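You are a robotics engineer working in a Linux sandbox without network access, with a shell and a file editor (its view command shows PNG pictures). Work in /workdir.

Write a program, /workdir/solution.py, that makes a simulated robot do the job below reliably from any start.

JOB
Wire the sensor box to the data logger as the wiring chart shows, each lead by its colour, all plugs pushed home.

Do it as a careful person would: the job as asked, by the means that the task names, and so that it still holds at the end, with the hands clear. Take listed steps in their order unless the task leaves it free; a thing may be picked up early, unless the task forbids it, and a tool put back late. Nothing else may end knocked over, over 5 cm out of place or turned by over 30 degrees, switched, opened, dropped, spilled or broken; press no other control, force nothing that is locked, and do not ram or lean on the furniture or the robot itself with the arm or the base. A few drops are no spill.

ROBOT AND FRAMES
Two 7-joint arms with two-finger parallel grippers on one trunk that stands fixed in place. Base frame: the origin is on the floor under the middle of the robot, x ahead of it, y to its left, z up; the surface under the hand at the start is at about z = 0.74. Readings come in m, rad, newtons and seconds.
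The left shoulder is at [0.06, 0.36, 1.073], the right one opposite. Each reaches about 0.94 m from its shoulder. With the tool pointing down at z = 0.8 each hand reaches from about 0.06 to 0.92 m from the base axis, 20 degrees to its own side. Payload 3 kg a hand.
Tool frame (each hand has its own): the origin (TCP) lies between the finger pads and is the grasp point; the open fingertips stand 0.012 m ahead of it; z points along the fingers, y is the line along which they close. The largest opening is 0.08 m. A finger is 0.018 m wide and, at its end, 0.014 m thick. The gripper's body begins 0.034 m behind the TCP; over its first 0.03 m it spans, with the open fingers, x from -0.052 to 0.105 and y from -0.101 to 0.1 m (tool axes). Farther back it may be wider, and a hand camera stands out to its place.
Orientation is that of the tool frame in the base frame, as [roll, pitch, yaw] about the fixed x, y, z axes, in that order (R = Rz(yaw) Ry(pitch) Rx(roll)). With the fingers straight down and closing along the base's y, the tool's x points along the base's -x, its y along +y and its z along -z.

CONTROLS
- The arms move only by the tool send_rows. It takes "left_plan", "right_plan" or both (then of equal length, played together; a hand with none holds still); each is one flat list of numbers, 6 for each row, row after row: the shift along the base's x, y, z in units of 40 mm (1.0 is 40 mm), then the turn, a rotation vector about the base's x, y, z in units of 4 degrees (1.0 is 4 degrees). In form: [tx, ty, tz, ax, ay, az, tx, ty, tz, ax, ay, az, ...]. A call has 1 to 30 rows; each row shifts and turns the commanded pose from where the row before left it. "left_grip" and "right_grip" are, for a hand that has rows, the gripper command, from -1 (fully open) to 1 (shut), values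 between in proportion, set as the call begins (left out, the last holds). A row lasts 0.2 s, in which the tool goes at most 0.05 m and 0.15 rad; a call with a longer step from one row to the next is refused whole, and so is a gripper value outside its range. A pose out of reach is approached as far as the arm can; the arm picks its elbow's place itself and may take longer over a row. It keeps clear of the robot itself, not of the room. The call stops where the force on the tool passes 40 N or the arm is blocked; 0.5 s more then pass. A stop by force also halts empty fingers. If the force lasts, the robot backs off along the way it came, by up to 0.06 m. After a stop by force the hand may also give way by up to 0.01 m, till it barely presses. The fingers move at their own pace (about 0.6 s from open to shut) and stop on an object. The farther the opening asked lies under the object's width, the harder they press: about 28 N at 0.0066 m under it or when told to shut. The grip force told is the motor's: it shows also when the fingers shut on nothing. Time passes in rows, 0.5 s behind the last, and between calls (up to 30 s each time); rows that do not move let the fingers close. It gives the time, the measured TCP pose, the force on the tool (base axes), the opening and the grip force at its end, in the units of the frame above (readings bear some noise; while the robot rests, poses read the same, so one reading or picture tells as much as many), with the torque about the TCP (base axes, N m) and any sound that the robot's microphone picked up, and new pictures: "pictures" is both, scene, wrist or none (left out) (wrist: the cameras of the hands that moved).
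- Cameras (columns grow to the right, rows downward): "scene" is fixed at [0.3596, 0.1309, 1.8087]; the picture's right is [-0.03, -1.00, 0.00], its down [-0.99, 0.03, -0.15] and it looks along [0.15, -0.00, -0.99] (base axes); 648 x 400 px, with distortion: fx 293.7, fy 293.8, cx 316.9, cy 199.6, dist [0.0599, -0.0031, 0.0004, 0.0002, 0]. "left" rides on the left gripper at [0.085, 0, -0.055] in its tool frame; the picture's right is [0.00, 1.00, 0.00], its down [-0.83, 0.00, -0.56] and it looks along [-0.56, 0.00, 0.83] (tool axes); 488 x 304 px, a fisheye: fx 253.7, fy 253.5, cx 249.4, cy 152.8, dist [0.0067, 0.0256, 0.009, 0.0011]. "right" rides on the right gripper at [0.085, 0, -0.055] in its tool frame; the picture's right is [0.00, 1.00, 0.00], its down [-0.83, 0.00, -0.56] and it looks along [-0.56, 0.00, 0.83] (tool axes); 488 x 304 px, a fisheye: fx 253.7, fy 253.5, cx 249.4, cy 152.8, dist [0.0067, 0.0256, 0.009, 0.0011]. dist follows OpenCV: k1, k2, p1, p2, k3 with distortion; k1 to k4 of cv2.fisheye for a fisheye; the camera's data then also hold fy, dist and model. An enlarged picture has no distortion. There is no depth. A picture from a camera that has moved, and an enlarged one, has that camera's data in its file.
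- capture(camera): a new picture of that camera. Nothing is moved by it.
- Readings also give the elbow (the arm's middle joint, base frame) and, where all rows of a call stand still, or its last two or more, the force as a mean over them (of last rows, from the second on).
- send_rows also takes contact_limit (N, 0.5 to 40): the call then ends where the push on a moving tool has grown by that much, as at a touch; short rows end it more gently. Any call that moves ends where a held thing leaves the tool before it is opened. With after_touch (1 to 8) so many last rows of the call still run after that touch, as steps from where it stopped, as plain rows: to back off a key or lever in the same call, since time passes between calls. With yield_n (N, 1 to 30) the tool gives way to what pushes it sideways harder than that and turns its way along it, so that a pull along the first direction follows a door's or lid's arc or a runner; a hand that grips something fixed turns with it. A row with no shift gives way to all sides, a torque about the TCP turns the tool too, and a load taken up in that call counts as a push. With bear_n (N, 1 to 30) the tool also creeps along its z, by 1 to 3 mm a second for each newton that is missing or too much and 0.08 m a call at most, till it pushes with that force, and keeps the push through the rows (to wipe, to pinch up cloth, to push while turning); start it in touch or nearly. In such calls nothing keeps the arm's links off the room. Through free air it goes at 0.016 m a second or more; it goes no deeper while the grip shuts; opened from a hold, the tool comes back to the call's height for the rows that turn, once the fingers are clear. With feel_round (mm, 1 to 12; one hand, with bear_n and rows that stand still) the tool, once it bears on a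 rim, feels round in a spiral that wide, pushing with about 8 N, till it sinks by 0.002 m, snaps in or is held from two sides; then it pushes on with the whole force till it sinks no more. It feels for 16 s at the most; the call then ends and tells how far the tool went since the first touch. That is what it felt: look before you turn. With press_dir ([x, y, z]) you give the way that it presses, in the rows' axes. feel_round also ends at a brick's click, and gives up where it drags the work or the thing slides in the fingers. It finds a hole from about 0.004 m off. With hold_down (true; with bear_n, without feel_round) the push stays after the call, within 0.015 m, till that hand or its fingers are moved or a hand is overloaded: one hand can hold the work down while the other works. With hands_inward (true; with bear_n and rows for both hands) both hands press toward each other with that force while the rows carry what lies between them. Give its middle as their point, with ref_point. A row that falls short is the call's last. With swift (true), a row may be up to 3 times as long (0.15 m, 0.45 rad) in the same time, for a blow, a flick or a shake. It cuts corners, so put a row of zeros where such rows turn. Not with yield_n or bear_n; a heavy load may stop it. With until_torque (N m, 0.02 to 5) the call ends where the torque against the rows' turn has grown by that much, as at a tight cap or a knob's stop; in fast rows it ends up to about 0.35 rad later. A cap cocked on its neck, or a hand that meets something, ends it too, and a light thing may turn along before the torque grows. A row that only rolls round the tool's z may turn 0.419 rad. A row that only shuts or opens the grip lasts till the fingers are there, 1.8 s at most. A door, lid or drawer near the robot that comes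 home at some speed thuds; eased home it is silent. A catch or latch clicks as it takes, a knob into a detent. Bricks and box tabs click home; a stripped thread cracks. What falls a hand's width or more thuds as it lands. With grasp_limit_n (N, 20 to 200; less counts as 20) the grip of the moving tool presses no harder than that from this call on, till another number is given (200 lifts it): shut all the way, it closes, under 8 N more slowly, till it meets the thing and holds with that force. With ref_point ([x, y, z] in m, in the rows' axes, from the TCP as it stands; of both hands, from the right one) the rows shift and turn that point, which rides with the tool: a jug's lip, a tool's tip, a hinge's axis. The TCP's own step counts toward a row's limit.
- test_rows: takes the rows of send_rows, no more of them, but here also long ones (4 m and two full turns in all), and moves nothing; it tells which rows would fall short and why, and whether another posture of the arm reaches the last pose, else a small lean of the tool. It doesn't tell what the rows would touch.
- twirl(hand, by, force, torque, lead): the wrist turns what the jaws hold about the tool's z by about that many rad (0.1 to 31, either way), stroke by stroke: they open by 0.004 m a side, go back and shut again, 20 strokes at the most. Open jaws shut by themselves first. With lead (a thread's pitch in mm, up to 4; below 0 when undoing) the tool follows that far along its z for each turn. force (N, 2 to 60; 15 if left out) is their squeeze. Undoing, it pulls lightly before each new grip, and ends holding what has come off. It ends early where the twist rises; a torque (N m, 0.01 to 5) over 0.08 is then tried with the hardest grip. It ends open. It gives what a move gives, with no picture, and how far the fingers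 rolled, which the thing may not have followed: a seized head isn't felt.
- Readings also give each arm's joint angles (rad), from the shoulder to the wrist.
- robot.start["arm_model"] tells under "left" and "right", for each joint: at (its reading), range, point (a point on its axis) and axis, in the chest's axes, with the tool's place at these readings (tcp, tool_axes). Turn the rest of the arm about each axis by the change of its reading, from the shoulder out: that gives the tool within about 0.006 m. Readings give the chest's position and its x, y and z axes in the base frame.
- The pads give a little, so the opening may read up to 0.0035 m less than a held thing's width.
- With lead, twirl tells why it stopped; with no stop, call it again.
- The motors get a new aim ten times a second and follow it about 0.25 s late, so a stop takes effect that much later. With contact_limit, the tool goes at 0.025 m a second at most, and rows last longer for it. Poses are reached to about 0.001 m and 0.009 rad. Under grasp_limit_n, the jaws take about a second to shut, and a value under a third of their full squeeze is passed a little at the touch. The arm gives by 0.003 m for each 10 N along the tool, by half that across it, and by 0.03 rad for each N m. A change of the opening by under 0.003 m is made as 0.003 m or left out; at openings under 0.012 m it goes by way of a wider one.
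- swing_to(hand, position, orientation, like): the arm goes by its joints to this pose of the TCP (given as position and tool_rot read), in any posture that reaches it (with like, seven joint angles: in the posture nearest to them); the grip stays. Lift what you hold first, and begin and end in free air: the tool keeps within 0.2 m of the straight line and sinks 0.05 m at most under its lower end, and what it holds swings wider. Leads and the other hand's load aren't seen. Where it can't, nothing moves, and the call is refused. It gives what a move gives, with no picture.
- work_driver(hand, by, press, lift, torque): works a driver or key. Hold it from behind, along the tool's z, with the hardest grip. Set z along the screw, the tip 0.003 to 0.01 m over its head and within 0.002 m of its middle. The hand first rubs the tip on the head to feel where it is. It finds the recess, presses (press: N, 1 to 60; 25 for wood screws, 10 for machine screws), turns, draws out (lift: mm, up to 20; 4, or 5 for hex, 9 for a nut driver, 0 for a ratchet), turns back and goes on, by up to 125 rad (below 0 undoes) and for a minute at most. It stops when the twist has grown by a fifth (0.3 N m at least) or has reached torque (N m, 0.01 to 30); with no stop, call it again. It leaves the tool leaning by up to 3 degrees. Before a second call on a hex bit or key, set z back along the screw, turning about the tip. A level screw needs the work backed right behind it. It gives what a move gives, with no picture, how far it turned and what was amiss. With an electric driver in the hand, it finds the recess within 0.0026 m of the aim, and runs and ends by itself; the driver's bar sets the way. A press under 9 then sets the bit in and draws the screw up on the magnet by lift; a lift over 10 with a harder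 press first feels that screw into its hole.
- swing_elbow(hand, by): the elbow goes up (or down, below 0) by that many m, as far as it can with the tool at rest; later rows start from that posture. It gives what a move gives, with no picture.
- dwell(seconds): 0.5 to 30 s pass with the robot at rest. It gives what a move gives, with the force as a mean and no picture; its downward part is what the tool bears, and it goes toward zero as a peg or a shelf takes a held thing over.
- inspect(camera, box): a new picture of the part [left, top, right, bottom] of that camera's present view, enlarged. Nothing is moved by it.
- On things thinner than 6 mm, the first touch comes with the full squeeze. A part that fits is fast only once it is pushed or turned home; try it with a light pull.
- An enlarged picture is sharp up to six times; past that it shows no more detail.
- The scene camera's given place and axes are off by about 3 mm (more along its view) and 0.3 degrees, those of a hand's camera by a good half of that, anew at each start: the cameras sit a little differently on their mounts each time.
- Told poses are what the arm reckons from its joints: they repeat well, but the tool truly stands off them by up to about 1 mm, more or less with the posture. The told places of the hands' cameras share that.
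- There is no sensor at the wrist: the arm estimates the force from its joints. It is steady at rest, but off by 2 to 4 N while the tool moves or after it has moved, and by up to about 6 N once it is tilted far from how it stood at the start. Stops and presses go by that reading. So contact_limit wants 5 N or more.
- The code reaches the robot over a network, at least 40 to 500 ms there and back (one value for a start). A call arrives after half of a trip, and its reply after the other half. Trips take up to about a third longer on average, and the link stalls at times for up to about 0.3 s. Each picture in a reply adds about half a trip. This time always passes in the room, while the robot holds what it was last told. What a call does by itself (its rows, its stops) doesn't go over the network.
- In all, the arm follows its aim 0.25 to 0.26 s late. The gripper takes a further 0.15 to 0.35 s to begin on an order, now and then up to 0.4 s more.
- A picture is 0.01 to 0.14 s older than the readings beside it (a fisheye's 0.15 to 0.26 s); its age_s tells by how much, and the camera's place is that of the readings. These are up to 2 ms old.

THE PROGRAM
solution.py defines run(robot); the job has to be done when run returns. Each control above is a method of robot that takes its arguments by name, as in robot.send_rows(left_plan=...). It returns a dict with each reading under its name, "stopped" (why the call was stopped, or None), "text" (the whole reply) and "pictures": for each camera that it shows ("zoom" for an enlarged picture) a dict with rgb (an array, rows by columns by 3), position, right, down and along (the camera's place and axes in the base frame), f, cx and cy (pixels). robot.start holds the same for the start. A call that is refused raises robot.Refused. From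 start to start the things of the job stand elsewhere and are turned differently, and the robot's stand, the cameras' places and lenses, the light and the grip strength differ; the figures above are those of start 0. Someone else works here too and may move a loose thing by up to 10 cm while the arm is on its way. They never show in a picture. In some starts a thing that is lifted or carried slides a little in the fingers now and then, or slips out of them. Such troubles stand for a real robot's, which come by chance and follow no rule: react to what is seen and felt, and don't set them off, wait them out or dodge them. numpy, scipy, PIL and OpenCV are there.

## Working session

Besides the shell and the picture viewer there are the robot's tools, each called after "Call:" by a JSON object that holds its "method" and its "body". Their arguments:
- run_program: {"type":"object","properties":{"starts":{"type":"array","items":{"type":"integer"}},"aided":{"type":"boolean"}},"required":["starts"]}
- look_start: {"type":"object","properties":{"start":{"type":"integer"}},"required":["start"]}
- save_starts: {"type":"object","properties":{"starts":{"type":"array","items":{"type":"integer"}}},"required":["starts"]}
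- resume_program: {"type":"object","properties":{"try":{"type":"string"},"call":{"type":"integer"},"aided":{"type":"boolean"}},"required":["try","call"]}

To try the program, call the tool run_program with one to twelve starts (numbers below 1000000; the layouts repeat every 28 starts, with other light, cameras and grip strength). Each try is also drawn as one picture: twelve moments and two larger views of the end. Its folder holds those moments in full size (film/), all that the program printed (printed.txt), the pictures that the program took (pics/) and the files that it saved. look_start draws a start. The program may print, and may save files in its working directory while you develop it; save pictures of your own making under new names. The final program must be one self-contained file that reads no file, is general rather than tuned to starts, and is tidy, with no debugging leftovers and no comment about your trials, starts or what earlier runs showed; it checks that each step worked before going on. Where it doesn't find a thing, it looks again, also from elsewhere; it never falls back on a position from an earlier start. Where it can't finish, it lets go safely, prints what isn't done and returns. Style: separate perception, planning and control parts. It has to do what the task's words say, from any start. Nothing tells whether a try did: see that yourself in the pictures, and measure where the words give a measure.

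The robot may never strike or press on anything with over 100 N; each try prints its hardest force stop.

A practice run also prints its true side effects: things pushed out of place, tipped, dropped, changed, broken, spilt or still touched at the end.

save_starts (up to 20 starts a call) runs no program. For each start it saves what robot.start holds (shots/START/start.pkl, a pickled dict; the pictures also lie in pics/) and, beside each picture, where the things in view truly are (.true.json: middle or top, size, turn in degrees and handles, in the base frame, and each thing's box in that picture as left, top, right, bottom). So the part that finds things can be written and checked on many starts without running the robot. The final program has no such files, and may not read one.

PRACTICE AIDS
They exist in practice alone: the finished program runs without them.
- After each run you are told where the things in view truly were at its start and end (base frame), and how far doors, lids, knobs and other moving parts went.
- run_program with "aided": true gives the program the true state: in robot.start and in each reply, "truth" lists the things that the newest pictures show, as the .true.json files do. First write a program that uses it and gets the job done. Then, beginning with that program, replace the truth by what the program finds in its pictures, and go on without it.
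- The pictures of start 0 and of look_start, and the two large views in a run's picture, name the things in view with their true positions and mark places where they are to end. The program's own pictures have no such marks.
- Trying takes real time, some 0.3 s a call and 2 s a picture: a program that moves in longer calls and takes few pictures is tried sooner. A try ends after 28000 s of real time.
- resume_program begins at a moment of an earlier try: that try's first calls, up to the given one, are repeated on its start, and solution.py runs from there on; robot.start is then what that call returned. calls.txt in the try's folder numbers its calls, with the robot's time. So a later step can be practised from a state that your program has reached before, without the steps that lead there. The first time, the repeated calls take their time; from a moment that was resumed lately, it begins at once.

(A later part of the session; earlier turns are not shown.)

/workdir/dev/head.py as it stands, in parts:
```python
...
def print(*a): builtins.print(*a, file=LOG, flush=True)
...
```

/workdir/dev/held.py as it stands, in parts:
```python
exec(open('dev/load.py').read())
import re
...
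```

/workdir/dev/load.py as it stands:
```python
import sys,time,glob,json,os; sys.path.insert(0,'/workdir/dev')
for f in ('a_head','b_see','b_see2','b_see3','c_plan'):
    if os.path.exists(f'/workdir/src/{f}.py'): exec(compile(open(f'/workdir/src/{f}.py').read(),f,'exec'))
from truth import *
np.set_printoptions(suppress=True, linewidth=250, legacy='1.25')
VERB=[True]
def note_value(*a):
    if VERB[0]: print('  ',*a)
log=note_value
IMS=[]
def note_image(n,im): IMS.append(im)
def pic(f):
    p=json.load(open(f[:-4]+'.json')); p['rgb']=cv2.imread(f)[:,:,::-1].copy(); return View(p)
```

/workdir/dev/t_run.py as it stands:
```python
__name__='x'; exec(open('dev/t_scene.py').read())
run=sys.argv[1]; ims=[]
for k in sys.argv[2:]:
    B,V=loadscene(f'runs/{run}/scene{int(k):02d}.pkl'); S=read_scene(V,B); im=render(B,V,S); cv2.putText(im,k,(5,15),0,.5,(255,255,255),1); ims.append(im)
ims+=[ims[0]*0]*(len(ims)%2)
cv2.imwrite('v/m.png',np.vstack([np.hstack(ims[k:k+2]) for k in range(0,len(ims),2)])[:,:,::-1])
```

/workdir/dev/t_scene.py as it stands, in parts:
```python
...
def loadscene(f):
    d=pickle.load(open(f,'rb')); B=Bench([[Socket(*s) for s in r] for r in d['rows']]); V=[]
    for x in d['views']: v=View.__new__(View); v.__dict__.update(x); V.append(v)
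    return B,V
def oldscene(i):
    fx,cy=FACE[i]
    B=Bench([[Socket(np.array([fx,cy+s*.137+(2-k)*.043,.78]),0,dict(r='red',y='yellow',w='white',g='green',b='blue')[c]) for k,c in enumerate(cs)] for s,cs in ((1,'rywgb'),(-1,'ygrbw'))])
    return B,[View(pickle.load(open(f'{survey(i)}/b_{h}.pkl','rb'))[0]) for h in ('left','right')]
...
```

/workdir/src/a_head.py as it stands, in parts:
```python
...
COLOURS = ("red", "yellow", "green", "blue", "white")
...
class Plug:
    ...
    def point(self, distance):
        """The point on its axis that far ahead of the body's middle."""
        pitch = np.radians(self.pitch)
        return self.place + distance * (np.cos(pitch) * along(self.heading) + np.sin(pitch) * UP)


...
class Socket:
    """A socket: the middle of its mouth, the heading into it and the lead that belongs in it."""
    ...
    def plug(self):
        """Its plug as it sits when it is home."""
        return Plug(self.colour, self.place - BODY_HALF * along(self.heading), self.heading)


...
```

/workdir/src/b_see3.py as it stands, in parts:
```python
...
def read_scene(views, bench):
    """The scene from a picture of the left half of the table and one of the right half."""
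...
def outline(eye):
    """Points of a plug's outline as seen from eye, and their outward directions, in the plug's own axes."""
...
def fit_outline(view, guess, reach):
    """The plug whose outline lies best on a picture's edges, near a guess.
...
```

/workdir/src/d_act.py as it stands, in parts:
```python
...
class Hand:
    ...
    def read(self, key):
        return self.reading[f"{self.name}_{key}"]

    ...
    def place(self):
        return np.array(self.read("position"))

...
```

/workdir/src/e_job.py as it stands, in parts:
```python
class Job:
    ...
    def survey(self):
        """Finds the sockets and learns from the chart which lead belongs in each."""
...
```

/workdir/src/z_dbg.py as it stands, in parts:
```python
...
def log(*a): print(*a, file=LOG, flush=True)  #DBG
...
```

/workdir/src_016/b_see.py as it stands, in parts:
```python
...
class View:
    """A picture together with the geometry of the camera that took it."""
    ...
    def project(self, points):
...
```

```bash
cd /workdir; python3 dev/t_run.py 017_start22 1 8 11 12 13 14; cp v/m.png v/a.png;  python3 dev/t_run.py 017_start3 1 12;  cp v/m.png v/b.png; python3 dev/t_run.py 017_start10 1 13; python3 -c "
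import cv2,numpy as np; cv2.imwrite('v/m.png',np.vstack([cv2.imread(f'v/{k}.png') for k in 'abm']))"
```

```text
(no output)
```

View /workdir/v/m.png

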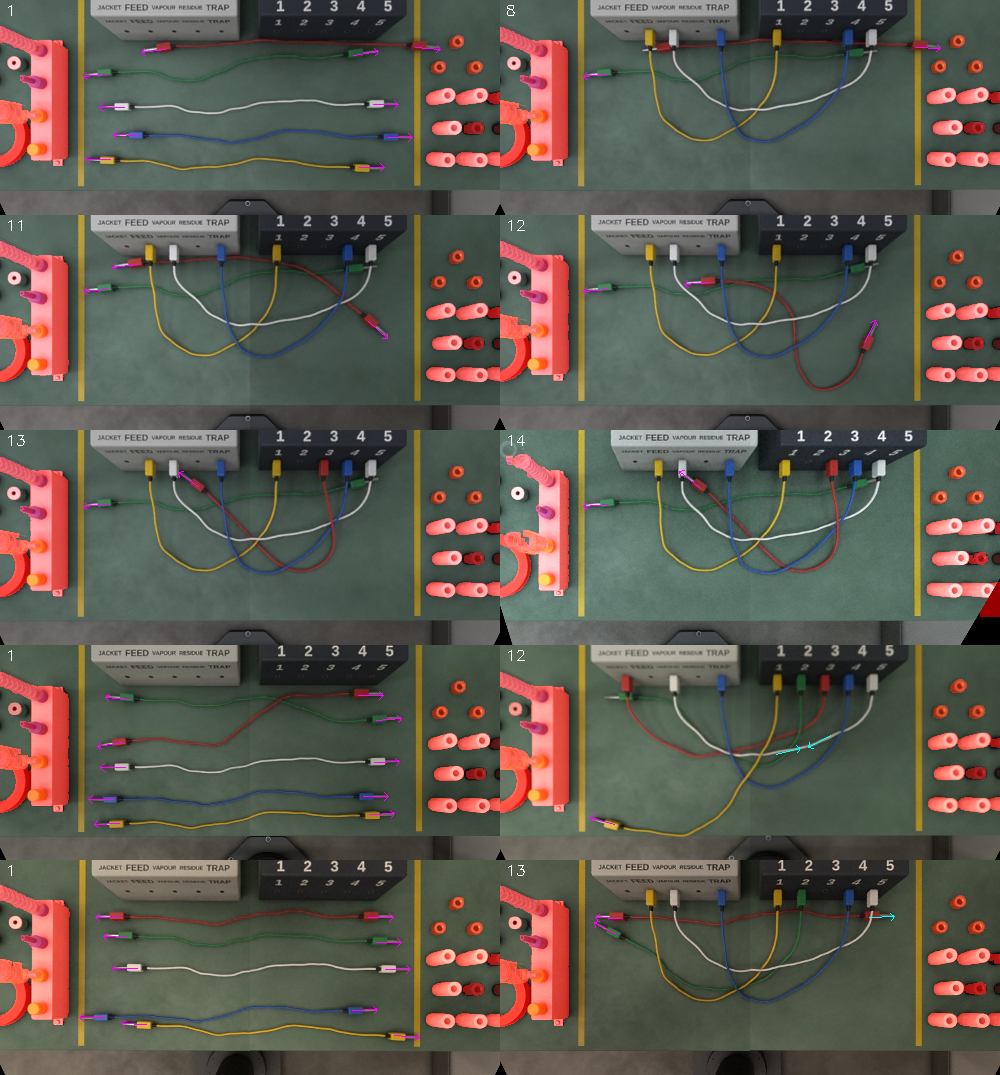

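```bash
cd /workdir; grep -A3 'MOVE r' runs/017_start10/log.txt | cut -c1-330 | head -18; grep -n 'force' runs/017_start5/log.txt | cut -c1-260; cat dev/truth.py dev/kin.py | head -80
```

```text
MOVE r(33,-240,-90)L g90/28 [(40, -240, 880, -90), (262, -261, 880, -90), (187, -230, 880, -90), (187, -230, 764, -90)] cost 1.4
    157.7 l swing -> [ 0.4946 -0.3001  0.9695] 0.2 27.9 F [1.1, -0.6, 0.1] w 0.0211 q [ 1.46  0.84 -0.58  1.3  -0.01  0.85  1.11]  
   test left hand would fall short: row 3, 4 (row 3: the arm would meet the other arm; short by 0.053 m and 0.0 rad; another posture of the arm reaches the last pose)
TROUBLE the arm cannot follow the path
--
MOVE r(33,-240,-90)L g90/28 [(40, -240, 880, -90), (262, -259, 880, -90), (187, -230, 880, -90), (187, -230, 764, -90)] cost 2.0
    163.3 l swing -> [ 0.4947 -0.3003  0.9699] 0.2 27.8 F [0.0, -0.4, 0.9] w 0.0211 q [ 1.46  0.85 -0.58  1.3  -0.01  0.85  1.11]  
   test left hand would fall short: row 3, 4 (row 3: the arm would meet the other arm; short by 0.056 m and 0.0 rad; another posture of the arm reaches the last pose)
TROUBLE the arm cannot follow the path
--
MOVE r(33,-239,-89)L g90/28 [(40, -239, 880, -89), (263, -259, 880, -89), (187, -230, 880, -90), (187, -230, 764, -90)] cost 2.6
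    168.8 l swing -> [ 0.4946 -0.2994  0.9703] 0.4 27.7 F [0.3, 0.5, 1.5] w 0.0211 q [ 1.46  0.85 -0.58  1.29 -0.01  0.86  1.11]  
   test left hand would fall short: row 3, 4 (row 3: the arm would meet the other arm; short by 0.054 m and 0.0 rad; another posture of the arm reaches the last pose)
TROUBLE the arm cannot follow the path
--
MOVE r(33,-239,-90)R g90/28 [(40, -239, 790, -90), (187, -218, 790, -110), (187, -218, 764, -110)] cost 2.7
    175.3 l swing -> [0.3802 0.5205 1.1204] 19.9 -14.8 F [0.9, -1.5, 0.0] w 0.0211 q [-0.55 -0.45  0.09  2.36  0.    1.49 -0.13]  
    178.0 r swing -> [ 0.495  -0.2991  0.9698] 0.1 28.0 F [0.1, -1.7, -1.8] w 0.0211 q [ 0.18 -0.26 -0.14  2.83 -0.59  0.09  0.61]  
27:    36.9 l rows 12 {'contact_limit': 5} -> [ 0.6047 -0.1475  0.7634] 1.8 21.9 F [-0.3, -0.7, 0.4] w 0.0372 q [ 1.09  1.   -0.37  1.53 -0.    0.42  0.95] stopped in row 12 (left hand): the force on the tool changed by as much as was asked; the commanded pose
67:    103.9 l rows 19 {'contact_limit': 28} -> [0.6696 0.1824 0.7897] 0.3 12.8 F [-0.7, 0.9, 0.2] w 0.0133 q [ 0.52  0.66 -0.22  2.02  0.19  0.27  0.2 ] stopped in row 19 (left hand): the force on the tool changed by as much as was asked; the commanded pose n
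86:    131.3 l rows 9 {'contact_limit': 9} -> [ 0.6516 -0.0025  0.7923] -0.4 7.3 F [4.9, -3.1, -3.0] w 0.0133 q [ 0.83  0.81 -0.29  1.69  0.26  0.57  0.42] stopped in row 9 (left hand): the force on the tool changed by as much as was asked; the commanded pose 
87:    136.0 l rows 22 {'contact_limit': 28} -> [ 0.6687 -0.0035  0.7919] 0.0 6.5 F [-1.6, -2.9, 0.6] w 0.0133 q [ 0.8   0.85 -0.28  1.6   0.26  0.63  0.41] stopped in row 20 (left hand): the force on the tool changed by as much as was asked; the commanded pos
107:    166.5 l rows 19 {'contact_limit': 28} -> [ 0.6707 -0.0463  0.7901] -0.1 11.1 F [0.0, -3.1, -0.1] w 0.0133 q [ 0.83  0.9  -0.27  1.53  0.17  0.58  0.54] stopped in row 17 (left hand): the force on the tool changed by as much as was asked; the commanded 
126:    193.2 l rows 9 {'contact_limit': 9} -> [0.6413 0.3117 0.7901] 0.4 11.8 F [-0.6, 0.0, -0.3] w 0.0133 q [-0.04  0.55  0.09  2.2  -0.3   0.19  0.33] stopped in row 6 (left hand): the force on the tool changed by as much as was asked; the commanded pose no
129:    201.5 l rows 16 {'contact_limit': 28} -> [0.669  0.3119 0.7903] 0.1 10.8 F [0.1, 0.7, 0.4] w 0.0133 q [-0.05  0.6   0.11  2.09 -0.28  0.27  0.3 ] stopped in row 15 (left hand): the force on the tool changed by as much as was asked; the commanded pose n
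149:    233.0 l rows 19 {'contact_limit': 28} -> [ 0.6703 -0.1322  0.7894] -0.2 10.8 F [-0.3, -1.9, 0.9] w 0.0133 q [ 0.9   1.09 -0.3   1.19  0.2   0.76  0.64] stopped in row 19 (left hand): the force on the tool changed by as much as was asked; the commanded 
171:    259.6 l rows 12 {'contact_limit': 5} -> [0.5163 0.2902 0.7627] -3.0 22.2 F [-0.4, -0.4, 1.1] w 0.0372 q [ 0.77  0.67 -0.73  2.56 -0.81 -0.51  1.01] stopped in row 12 (left hand): the force on the tool changed by as much as was asked; the commanded pose
194:    295.3 l rows 9 {'contact_limit': 9} -> [0.6498 0.2255 0.7909] -0.1 11.1 F [2.3, 1.5, 0.1] w 0.0133 q [ 0.07  0.59  0.12  2.11 -0.39  0.28  0.53] stopped in row 9 (left hand): the force on the tool changed by as much as was asked; the commanded pose now
195:    300.2 l rows 21 {'contact_limit': 28} -> [0.6702 0.2259 0.7912] -0.4 11.0 F [-1.9, 2.6, 0.2] w 0.0133 q [ 0.05  0.63  0.14  2.03 -0.37  0.31  0.5 ] stopped in row 21 (left hand): the force on the tool changed by as much as was asked; the commanded pose
214:    327.1 l rows 9 {'contact_limit': 9} -> [ 0.6382 -0.0889  0.7895] 0.0 11.7 F [0.3, -0.3, 0.8] w 0.0133 q [ 0.97  0.92 -0.35  1.53  0.24  0.58  0.58] stopped in row 6 (left hand): the force on the tool changed by as much as was asked; the commanded pose 
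217:    333.6 l rows 17 {'contact_limit': 28} -> [ 0.6669 -0.0894  0.7901] -0.1 11.5 F [-0.5, -0.3, -0.7] w 0.0133 q [ 0.92  0.98 -0.34  1.4   0.24  0.65  0.57] stopped in row 14 (left hand): the force on the tool changed by as much as was asked; the commanded
237:    365.4 l rows 19 {'contact_limit': 28} -> [0.6702 0.1396 0.7901] -0.2 11.3 F [4.4, 0.7, -1.9] w 0.0133 q [ 0.39  0.67 -0.05  1.95 -0.12  0.34  0.46] stopped in row 17 (left hand): the force on the tool changed by as much as was asked; the commanded pose
257:    396.8 l rows 19 {'contact_limit': 28} -> [0.669  0.0395 0.7901] -0.2 10.8 F [-1.3, -3.0, 1.4] w 0.0133 q [ 0.78  0.79 -0.29  1.76  0.23  0.47  0.38] stopped in row 17 (left hand): the force on the tool changed by as much as was asked; the commanded pos
302:    455.8 r rows 12 {'contact_limit': 28} -> [0.666  0.0401 0.7914] -0.1 11.3 F [-4.1, -3.1, 1.1] w 0.0133 q [ 0.73  0.86 -0.15  1.57 -0.01  0.56  0.65] stopped in row 8 (right hand): the force on the tool changed by as much as was asked; the commanded pos
304:    459.1 r rows 17 {'contact_limit': 34} -> [0.6689 0.0401 0.7906] -0.3 11.5 F [-5.9, -2.5, 2.4] w 0.0133 q [ 0.72  0.87 -0.15  1.56 -0.01  0.56  0.65] stopped in row 14 (right hand): the force on the tool passed its limit at 42 N (the readings are from a
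317:    476.1 r rows 12 {'contact_limit': 28} -> [ 0.6646 -0.046   0.7926] -0.2 11.3 F [-5.1, -2.6, 0.7] w 0.0133 q [ 0.65  0.75 -0.17  1.8   0.02  0.44  0.52] stopped in row 8 (right hand): the force on the tool changed by as much as was asked; the commanded 
332:    495.8 r rows 12 {'contact_limit': 28} -> [ 0.6655 -0.0888  0.7909] -0.2 11.6 F [-4.7, -3.4, -0.6] w 0.0133 q [ 0.58  0.71 -0.15  1.88  0.01  0.37  0.47] stopped in row 8 (right hand): the force on the tool changed by as much as was asked; the commanded
363:    531.4 r rows 13 {'contact_limit': 28} -> [ 0.6666 -0.0458  0.7954] -0.3 11.2 F [-2.1, -1.3, 0.3] w 0.0129 q [ 0.64  0.74 -0.16  1.79  0.01  0.44  0.52] stopped in row 10 (right hand): the force on the tool changed by as much as was asked; the commanded
365:    535.1 r rows 16 {'contact_limit': 34} -> [ 0.6698 -0.0456  0.7945] -0.6 11.9 F [-3.8, -4.3, 1.2] w 0.0129 q [ 0.64  0.75 -0.17  1.79  0.01  0.43  0.53] stopped in row 16 (right hand): the force on the tool changed by as much as was asked; the commanded
394:    565.5 r rows 13 {'contact_limit': 28} -> [ 0.6643 -0.0458  0.7947] -0.3 11.3 F [-4.1, -3.1, 0.0] w 0.0129 q [ 0.64  0.74 -0.16  1.8   0.    0.44  0.53] stopped in row 8 (right hand): the force on the tool changed by as much as was asked; the commanded 
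396:    568.5 r rows 18 {'contact_limit': 34} -> [ 0.6647 -0.046   0.7946] -0.5 11.3 F [-5.2, -2.3, 0.8] w 0.0129 q [ 0.63  0.74 -0.15  1.8   0.01  0.43  0.53] stopped in row 12 (right hand): the force on the tool changed by as much as was asked; the commanded
423:    599.1 r rows 12 {'contact_limit': 28} -> [0.6661 0.0403 0.7919] -0.2 11.3 F [-2.0, -4.5, 0.3] w 0.0133 q [ 0.72  0.86 -0.15  1.57 -0.02  0.56  0.66] stopped in row 8 (right hand): the force on the tool changed by as much as was asked; the commanded pos
439:    619.1 r rows 12 {'contact_limit': 28} -> [ 0.6642 -0.0458  0.793 ] -0.3 11.3 F [-4.9, -1.5, 1.8] w 0.0133 q [ 0.65  0.75 -0.17  1.8   0.03  0.43  0.52] stopped in row 7 (right hand): the force on the tool changed by as much as was asked; the commanded 
import glob,json,numpy as np,pickle
from mosaic import FACE
def plugs(i):
    P={}
    for f in glob.glob(f'shots/{i%28}/pics/*.true.json'):
        for t in json.load(open(f))['things']:
            if 'plug' in t['name']: P[(t['name'].split()[0],1 if t['centre'][1]>FACE[i%28][1] else -1)]=np.array(t['centre'])
    return P
def survey(i):
    d=glob.glob(f'runs/007_start{i}')+glob.glob(f'runs/008_start{i}')
    return d[0] if d else None
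import numpy as np
from scipy.spatial.transform import Rotation as Rot
class Arm:
    def __init__(s, model, chest_p, chest_axes):
        C = np.array(chest_axes, float).T; o = np.array(chest_p, float)
        s.q0 = np.array(model['at']); s.lim = np.array(model['range'])
        s.pts = o + np.array(model['point']) @ C.T
        s.axes = np.array(model['axis']) @ C.T; s.axes /= np.linalg.norm(s.axes, axis=1, keepdims=True)
        s.tcp = o + C @ np.array(model['tcp'])
        s.R0 = Rot.from_matrix(C @ np.array(model['tool_axes']).T).as_matrix()
    def fk(s, q):
        R = np.eye(3); t = np.zeros(3); P = []; A = []
        for p, a, d in zip(s.pts, s.axes, np.asarray(q) - s.q0):
            P.append(R @ p + t); A.append(R @ a)
            K = np.array([[0, -a[2], a[1]], [a[2], 0, -a[0]], [-a[1], a[0], 0]])
            J = np.eye(3) + np.sin(d) * K + (1 - np.cos(d)) * K @ K
            t = t + R @ (p - J @ p); R = R @ J
        return R @ s.tcp + t, R @ s.R0, np.array(P), np.array(A)
    def ik(s, p, R, q, j3=0.0):
        q = np.array(q, float); q[2] = j3
        for _ in range(200):
            x, Rx, P, A = s.fk(q)
            e = np.r_[p - x, Rot.from_matrix(R @ Rx.T).as_rotvec() * 0.3]
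            if np.linalg.norm(e) < 1e-5: return q
            J = np.vstack([np.cross(A, x - P).T, A.T * 0.3]); J[:, 2] = 0
            d = J.T @ np.linalg.solve(J @ J.T + 1e-5 * np.eye(6), e)
            q += d * min(1, 0.3 / np.abs(d).max())
        return None
```

```bash
cd /workdir; cat > /tmp/lay.py <<'EOF'
__name__='x'; exec(open('dev/t_scene.py').read())
VERB[0]=False
out={}
for i in range(28):
    r=[f for f in (f'runs/017_start{i}/scene01.pkl',f'runs/016_start{i}/scene01.pkl') if os.path.exists(f)]
    if r: B,V=loadscene(r[0])
    elif survey(i): B,V=oldscene(i)
    else: print(i,'none'); continue
    S=read_scene(V,B); P=[p for c in COLOURS for p in [q for q in S.plugs if q.colour==c][:2]]; f=B.front
    out[i]=[(p.colour,p.place-f,p.heading) for p in P]
    print(i,FACE[i],len(P),' '.join(f"{p.colour[0]}({(f[0]-p.place[0])*1e3:.0f},{(p.place[1]-f[1])*1e3:.0f},{p.heading:.0f})" for p in sorted(P,key=lambda p:(p.place[1]<f[1],-p.place[0])) if f[0]-p.place[0]<.125))
pickle.dump(out,open('dev/layouts.pkl','wb'))
EOF
python3 /tmp/lay.py
```

```text
0 (0.585, 0.0885) 10 g(75,193,92) r(124,251,92) g(54,-304,-87) r(103,-245,-88)
1 (0.735, 0.0885) 10 g(67,159,97) g(5,-336,-81) r(120,-213,-88)
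2 (0.685, -0.0615) 10 g(63,260,90) r(114,284,88) g(65,-238,-90)
3 (0.685, 0.0885) 10 g(28,239,85) r(115,254,98) r(20,-219,-90) g(70,-254,-85)
4 (0.635, 0.0885) 10 g(66,158,98) r(114,217,89) g(3,-335,-82) r(117,-280,-90)
5 (0.685, 0.0885) 10 g(71,261,88) g(80,-237,-90) r(118,-285,-88)
6 (0.585, -0.0115) 10 r(-17,334,76) g(64,253,89) g(53,-236,-89) r(101,-148,-105) w(120,-254,-88)
7 (0.635, -0.0115) 10 g(80,212,95) r(114,217,92) r(25,-264,-79) g(74,-286,-89)
8 (0.635, 0.0885) 10 g(70,280,92) r(114,268,91) g(48,-216,-87) r(101,-228,-88)
9 (0.585, -0.0115) 10 g(59,214,88) r(112,240,89) g(83,-287,-93) r(125,-261,-93)
10 (0.535, -0.0615) 10 r(35,258,89) g(73,242,88) r(34,-237,-90) g(84,-254,-91)
11 (0.635, -0.0115) 10 g(44,185,94) r(104,257,89) g(2,-312,-84) r(115,-240,-91)
12 (0.635, 0.0885) 10 r(24,237,79) g(90,284,85) g(52,-189,-92) r(111,-246,-100)
13 (0.685, 0.0385) 10 g(94,151,98) r(122,289,90) g(14,-343,-80) r(119,-208,-90)
14 none
15 (0.535, -0.0615) 10 r(29,206,90) g(98,290,95) r(27,-289,-90) g(49,-204,-84)
16 none
17 (0.585, 0.1385) 9 r(31,267,89) g(73,253,89) r(32,-229,-89) g(79,-244,-90) w(120,-263,-87)
18 (0.585, 0.0885) 10 g(43,194,94) r(118,280,90) g(6,-300,-85) r(117,-213,-92)
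19 none
20 (0.635, 0.0885) 10 r(35,278,96) g(99,290,94) g(62,-190,-102) r(101,-202,-105)
21 (0.685, 0.0885) 10 w(33,189,92) g(40,295,87) r(103,267,90) w(12,-309,-86) g(61,-204,-91) r(103,-233,-89)
22 (0.735, -0.0115) 10 r(17,167,98) g(68,282,95) r(14,-331,-95) g(29,-208,-83)
23 (0.685, 0.1385) 10 g(30,224,89) r(106,214,89) g(40,-272,-90) r(116,-282,-91)
24 none
25 (0.735, -0.0115) 10 r(21,290,78) g(90,213,87) g(116,-282,-92)
26 (0.685, 0.0385) 10 w(97,205,86) r(103,285,83) g(66,-271,-91) w(102,-284,-95) r(114,-196,-101)
27 (0.685, -0.0115) 10 g(55,222,122) r(104,205,100) r(16,-272,-95) g(62,-258,-94) w(117,-269,-85)
```

```bash
cd /workdir; grep 'fall short' runs/017_*/log.txt | cut -c1-260 | tail -2; python3 -c "
import pickle,numpy as np
np.set_printoptions(suppress=True,precision=3,linewidth=200)
d=pickle.load(open('shots/0/start.pkl','rb'))
for h in ('left','right'):
  m=d['arm_model'][h]
  for k in m: print(h,k,np.array(m[k]).round(3).tolist())
"; sed -n '/MOVE y(254/,/SCENE 2/p' runs/017_start22/log.txt | cut -c1-150 | tail -14;  sed -n '/MOVE y(256/,/SCENE 3/p' runs/017_start22/log.txt | cut -c1-150 | tail -9
```

```text
runs/017_start10/log.txt:   test left hand would fall short: row 3, 4 (row 3: the arm would meet the other arm; short by 0.054 m and 0.0 rad; another posture of the arm reaches the last pose)
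runs/017_start10/log.txt:   test right hand would fall short: row 5 (row 5: the arm would meet the robot's body; short by 0.012 m and 0.035 rad; another posture of the arm reaches the last pose)
left at [-0.061, -0.083, 0.02, 2.261, 0.002, 0.963, -0.041]
left range [[-2.862, 2.862], [-1.728, 1.728], [-2.862, 2.862], [0.105, 3.037], [-2.862, 2.862], [-0.576, 3.124], [-3.648, 2.077]]
left point [[0.06, 0.36, 0.0], [0.06, 0.36, 0.0], [0.034, 0.358, 0.315], [0.116, 0.362, 0.322], [0.478, 0.377, 0.17], [0.478, 0.377, 0.17], [0.566, 0.38, 0.063]]
left axis [[0.0, 0.0, -1.0], [-0.061, 0.998, 0.0], [0.082, 0.005, -0.997], [-0.04, 0.999, 0.002], [-0.82, -0.034, 0.571], [-0.042, 0.999, -0.0], [-0.001, 0.0, 1.0]]
    47.7 l rows 9 {'contact_limit': 9} -> [ 0.6986 -0.0605  0.7892] -0.0 10.7 F [-0.3, -2.6, -4.2] w 0.013 q [ 0.88  1.03 -0.38  1.33  0.32  0.7   0.4
    50.9 l rows 21 {'contact_limit': 28} -> [ 0.7082 -0.0606  0.7903] 0.2 10.7 F [-1.1, -2.4, -1.8] w 0.013 q [ 0.86  1.05 -0.38  1.28  0.32  0.72  0.
   home False [-7.5 -0.1  1.1]
    54.1 l rows 22 {'contact_limit': 34} -> [ 0.7104 -0.0606  0.7902] 0.2 11.5 F [1.6, -2.8, -0.8] w 0.013 q [ 0.86  1.05 -0.38  1.28  0.31  0.7   0.4
   home False [-5.3 -0.1  1. ]
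    57.7 l rows 15  -> [ 0.668  -0.0598  0.79  ] 0.2 12.0 F [2.3, -1.8, 0.7] w 0.013 q [ 0.94  0.94 -0.38  1.5   0.31  0.59  0.49]  
    62.1 l rows 19  -> [ 0.4809 -0.227   0.8082] -91.9 12.7 F [-0.5, -2.0, 0.3] w 0.013 q [ 0.84  0.81  0.1   1.61  0.13  0.56 -0.8 ]  
    64.3 l rows 8 {'contact_limit': 10} -> [ 0.4812 -0.2275  0.7696] -91.9 12.6 F [1.8, -1.2, 1.5] w 0.013 q [ 0.86  0.9   0.09  1.57  0.16  0.51 -0.8
    66.3 l rows 7 {'contact_limit': 5} -> [ 0.481  -0.2273  0.7583] -91.9 12.5 F [0.3, -0.9, 3.0] w 0.013 q [ 0.86  0.92  0.09  1.56  0.16  0.5  -0.83
    67.5 l rows 1 {'left_grip': 0.475} -> [ 0.4808 -0.2273  0.7572] -91.9 12.5 F [0.9, -1.0, 1.7] w 0.021 q [ 0.86  0.92  0.09  1.56  0.16  0.5  -0.83
TROUBLE the plug did not go home
    69.1 l rows 5  -> [ 0.4801 -0.2267  0.9696] -91.9 13.0 F [0.7, -2.2, -2.3] w 0.021 q [ 0.83  0.55  0.11  1.61  0.12  0.81 -0.76]  
    71.8 l swing -> [ 0.6048 -0.0096  1.107 ] 0.2 -13.1 F [0.8, -3.2, -2.3] w 0.021 q [0.44 0.48 0.16 1.28 0.05 1.58 0.59]  
SCENE 2 b(195,-275,-90)0.94 b(191,225,89)0.91 g(31,-207,-84)0.83 g(67,286,95)0.82 r(17,170,97)0.93 r(16,-331,-95)0.84 w(130,-248,-90)0.94 w(134,253,90
   held tip [0.4 0.8 2.7] head 0.0 pitch 4.1 0.78
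    92.3 l rows 8  -> [ 0.6782 -0.0606  0.7922] 0.2 7.9 F [-0.4, -1.2, -1.0] w 0.013 q [ 0.89  0.98 -0.36  1.4   0.33  0.72  0.46]  
    94.8 l rows 9 {'contact_limit': 9} -> [ 0.7008 -0.0606  0.7924] 0.3 7.8 F [-5.9, 0.5, 0.4] w 0.013 q [ 0.85  1.04 -0.36  1.27  0.32  0.78  0.46]  
    99.0 l rows 19 {'contact_limit': 28} -> [ 0.7185 -0.0606  0.7922] 0.2 7.5 F [-4.1, -1.3, 1.0] w 0.013 q [ 0.81  1.1  -0.35  1.15  0.31  0.84  0.47
   home True [ 2.2 -0.4  0.1]
    100.9 l rows 1 {'left_grip': 0.475} -> [ 0.7184 -0.0606  0.7921] 0.2 7.5 F [0.4, -2.1, -0.1] w 0.021 q [ 0.81  1.1  -0.35  1.15  0.31  0.84  0.47]
    103.1 l rows 4  -> [ 0.7191 -0.061   0.9697] 0.3 7.6 F [0.5, -1.2, -0.4] w 0.021 q [ 0.82  0.84 -0.38  1.15  0.24  1.09  0.48]  
    105.0 l swing -> [ 0.6057 -0.0097  1.1063] 0.0 -12.9 F [1.3, -2.7, -1.7] w 0.021 q [0.42 0.48 0.19 1.28 0.04 1.57 0.59]  
SCENE 3 b(195,-275,-90)0.95 b(191,222,90)0.95 g(32,-207,-83)0.83 g(68,282,95)0.82 r(18,167,97)0.94 r(17,-330,-94)0.84 w(130,-247,-89)0.94 w(135,249,90Traceback (most recent call last):
  File "<string>", line 7, in <module>
    for k in m: print(h,k,np.array(m[k]).round(3).tolist())
                          ~~~~~~~~~~~~~~~~~~~~^^^
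numpy._core._exceptions._UFuncOutputCastingError: Cannot cast ufunc 'multiply' output from dtype('float64') to dtype('bool') with casting rule 'same_kind'
```

```bash
cd /workdir; ls runs/017_start22/pics | head -20 | tr '\n' ' '; python3 - <<'EOF'
import cv2,pickle,numpy as np
d=pickle.load(open('runs/017_start22/scene09.pkl','rb')); a=d['views'][0]['rgb']
d=pickle.load(open('runs/017_start22/scene10.pkl','rb')); b=d['views'][0]['rgb']
cv2.imwrite('v/m.png',np.hstack([a[::-1,::-1],b[::-1,::-1]])[:,:,::-1])
EOF
```

```text
000_left.json 000_left.png 000_right.json 000_right.png 000_scene.json 000_scene.png 003_left.json 003_left.png 007_zoom.json 007_zoom.png 013_zoom.json 013_zoom.png 017_zoom.json 017_zoom.png 019_zoom.json 019_zoom.png 020_zoom.json 020_zoom.png 026_zoom.json 026_zoom.png 
```

View /workdir/v/m.png

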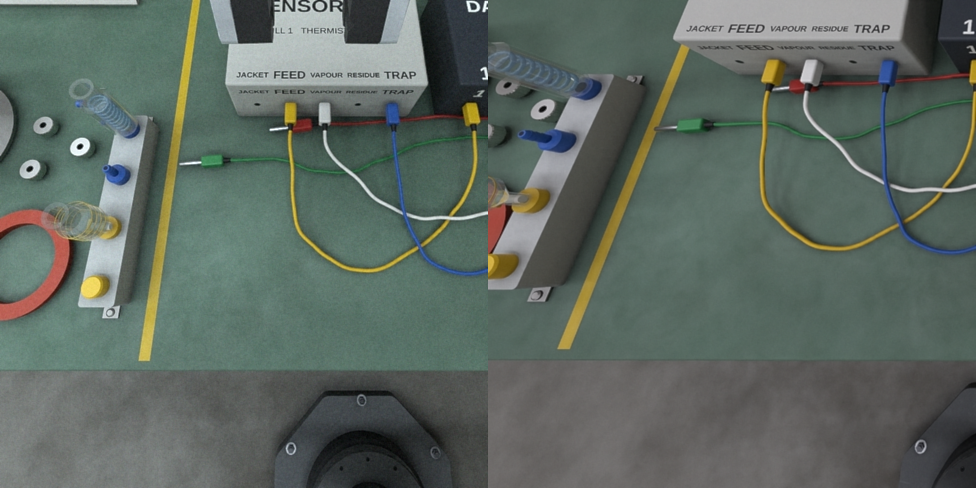

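```bash
cd /workdir; cat > dev/shifts.py <<'EOF'
import re,sys,glob,numpy as np
for run in sorted(sum((glob.glob(f'runs/{a}_*') for a in sys.argv[1:]),[])):
    L=[l for l in open(run+'/log.txt') if l.startswith(('SCENE','MOVE','TROUBLE'))]
    for k,l in enumerate(L):
        m=re.match(r'MOVE (\w)\((\S+),(\S+),(\S+)\)(\w) (g\S+) (\[.*\]) cost (\S+)',l)
        if m and k+1<len(L) and L[k+1].startswith('SCENE'):
            P=lambda s:[tuple(map(int,x)) for x in re.findall(m[1]+r'\((-?\d+),(-?\d+),(-?\d+)\)',s)]
            path=eval(m[7]); e=path[-1]; a=tuple(int(m[i]) for i in (2,3,4)); A=P(L[k+1]); Bf=[p for p in P(L[k-1]) if p!=a]
            A.sort(key=lambda p:np.hypot(p[0]-e[0],p[1]-e[1]))
            print(run[5:],m[1],m[5],m[6],a,'z',path[0][2],'n',len(path),'->',(e[0],e[1],e[3]),'got',A[:1],'other',Bf[:1],'->',A[1:2])
EOF
python3 dev/shifts.py 016 017; grep -h 'grasp' runs/017_start5/calls.txt | head -2; head -40 runs/017_start5/calls.txt | tail -12 | cut -c1-200
```

```text
016_start0 g L g-128/12 (75, 193, 92) z 790 n 3 -> (202, 41, 90) got [(217, 54, 175)] other [(54, -304, -87)] -> [(65, -274, -95)]
016_start0 g R g-90/12 (65, -274, -95) z 880 n 3 -> (127, -200, -90) got [(142, -219, -101)] other [(217, 54, 175)] -> [(218, 54, 176)]
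016_start0 r R g52/12 (103, -245, -87) z 790 n 3 -> (82, -161, -15) got [(66, -176, 10)] other [(125, 251, 92)] -> [(123, 221, 102)]
016_start0 r R g0/12 (123, 221, 102) z 790 n 3 -> (94, 238, 30) got [(83, 250, 58)] other [(66, -176, 10)] -> [(66, -196, -26)]
016_start0 r L g0/12 (66, -196, -26) z 880 n 4 -> (104, -218, -30) got [(97, -220, -9)] other [(83, 250, 58)] -> [(99, 149, 81)]
016_start0 r L g-128/12 (99, 149, 81) z 790 n 3 -> (131, 182, 60) got [(130, 181, 66)] other [(97, -220, -9)] -> [(98, -221, -7)]
016_start0 w L g-52/12 (196, -247, -98) z 790 n 3 -> (129, -218, -75) got [(131, -223, -92)] other [(164, 249, 90)] -> [(164, 253, 80)]
016_start0 b L g52/12 (216, -266, -91) z 790 n 3 -> (182, -239, -90) got [(180, -241, -87)] other [(220, 232, 90)] -> [(218, 246, 91)]
017_start10 g L g52/12 (84, -254, -91) z 790 n 3 -> (182, -239, -90) got [(182, -243, -86)] other [(73, 242, 88)] -> [(73, 239, 84)]
017_start22 r R g90/28 (14, -332, -95) z 790 n 3 -> (127, -210, -90) got [(133, -238, -131)] other [] -> [(19, 224, 96)]
017_start22 r R g52/12 (133, -238, -131) z 880 n 4 -> (172, -220, -60) got [(175, -231, -26)] other [(19, 224, 96)] -> [(54, 80, 93)]
017_start3 r L g-52/12 (115, 254, 98) z 920 n 4 -> (202, 230, 60) got [(203, 232, 42)] other [(20, -219, -90)] -> [(55, -44, -52)]
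017_start3 r L g52/12 (56, -43, -53) z 790 n 3 -> (112, -40, -40) got [(99, -52, -3)] other [] -> []
017_start3 g R g128/12 (70, -253, -84) z 790 n 3 -> (120, -222, -50) got [(124, -227, -61)] other [] -> []
017_start5 g L g90/22 (80, -237, -90) z 880 n 4 -> (145, -240, -90) got [(143, -244, -87)] other [(71, 261, 88)] -> [(86, 191, 45)]
017_start5 g L g-52/12 (86, 191, 45) z 790 n 3 -> (102, 141, 30) got [(91, 144, -7)] other [(143, -244, -87)] -> [(144, -238, -80)]
017_start5 w L g-90/22 (169, 201, 87) z 790 n 3 -> (135, 192, 70) got [(134, 191, 72)] other [] -> []
29 48.5 s send_rows
30 50.5 s send_rows
31 51.6 s send_rows
32 53.2 s send_rows
33 55.7 s swing_to
34 55.8 s inspect
35 55.9 s inspect
36 59.2 s swing_to
37 59.3 s test_rows
38 60.7 s send_rows
39 60.8 s inspect
40 61.7 s send_rows
```

```bash
cd /workdir; cat > /tmp/chk.py <<'EOF'
exec(open('dev/load.py').read())
ims=[]
for f in sorted(glob.glob('runs/017_start5/check*.pkl'))[:4]:
    d,row=pickle.load(open(f,'rb')); v=View.__new__(View); v.__dict__.update(d); row=[Socket(**s) for s in row]
    out=[]; im=cv2.resize(v.rgb,None,fx=2,fy=2,interpolation=cv2.INTER_CUBIC)
    for s in row:
        q=fit_outline(v,replace(s.plug,place=s.plug.point(-.004)),(0.01,0.001,0,0,0)); out.append((((q.place-s.plug.place)*1e3).round(1)[:2].tolist(),round(float(q.score),2)))
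        for u in v.project(q.place+outline(v.eye-q.place)[0]): cv2.circle(im,tuple(int(x) for x in np.rint(u*2+.5)),1,(255,0,255),-1)
    print(out); ims.append(im[380:620])
cv2.imwrite('v/m.png',np.vstack(ims[:2])[:,:,::-1])
EOF
python3 /tmp/chk.py
```

```text
[([-0.4, -0.3], 0.6), ([-0.7, -0.3], 0.61), ([-0.7, 0.0], 0.61), ([-0.8, 0.1], 0.59), ([-0.7, 0.2], 0.55)]
[([-2.4, -0.4], 0.68), ([-2.6, -0.2], 0.67), ([-1.6, 0.3], 0.72), ([-2.2, 0.6], 0.66), ([-2.1, 1.3], 0.71)]
[([0.6, 0.2], 0.61), ([0.4, 0.1], 0.61), ([0.5, 0.2], 0.6), ([0.4, 0.1], 0.59), ([0.4, -0.1], 0.56)]
[([-0.3, 1.4], 0.67), ([-0.3, 0.4], 0.66), ([-1.2, 0.6], 0.67), ([-1.1, 0.6], 0.66), ([-0.5, 0.5], 0.69)]
```

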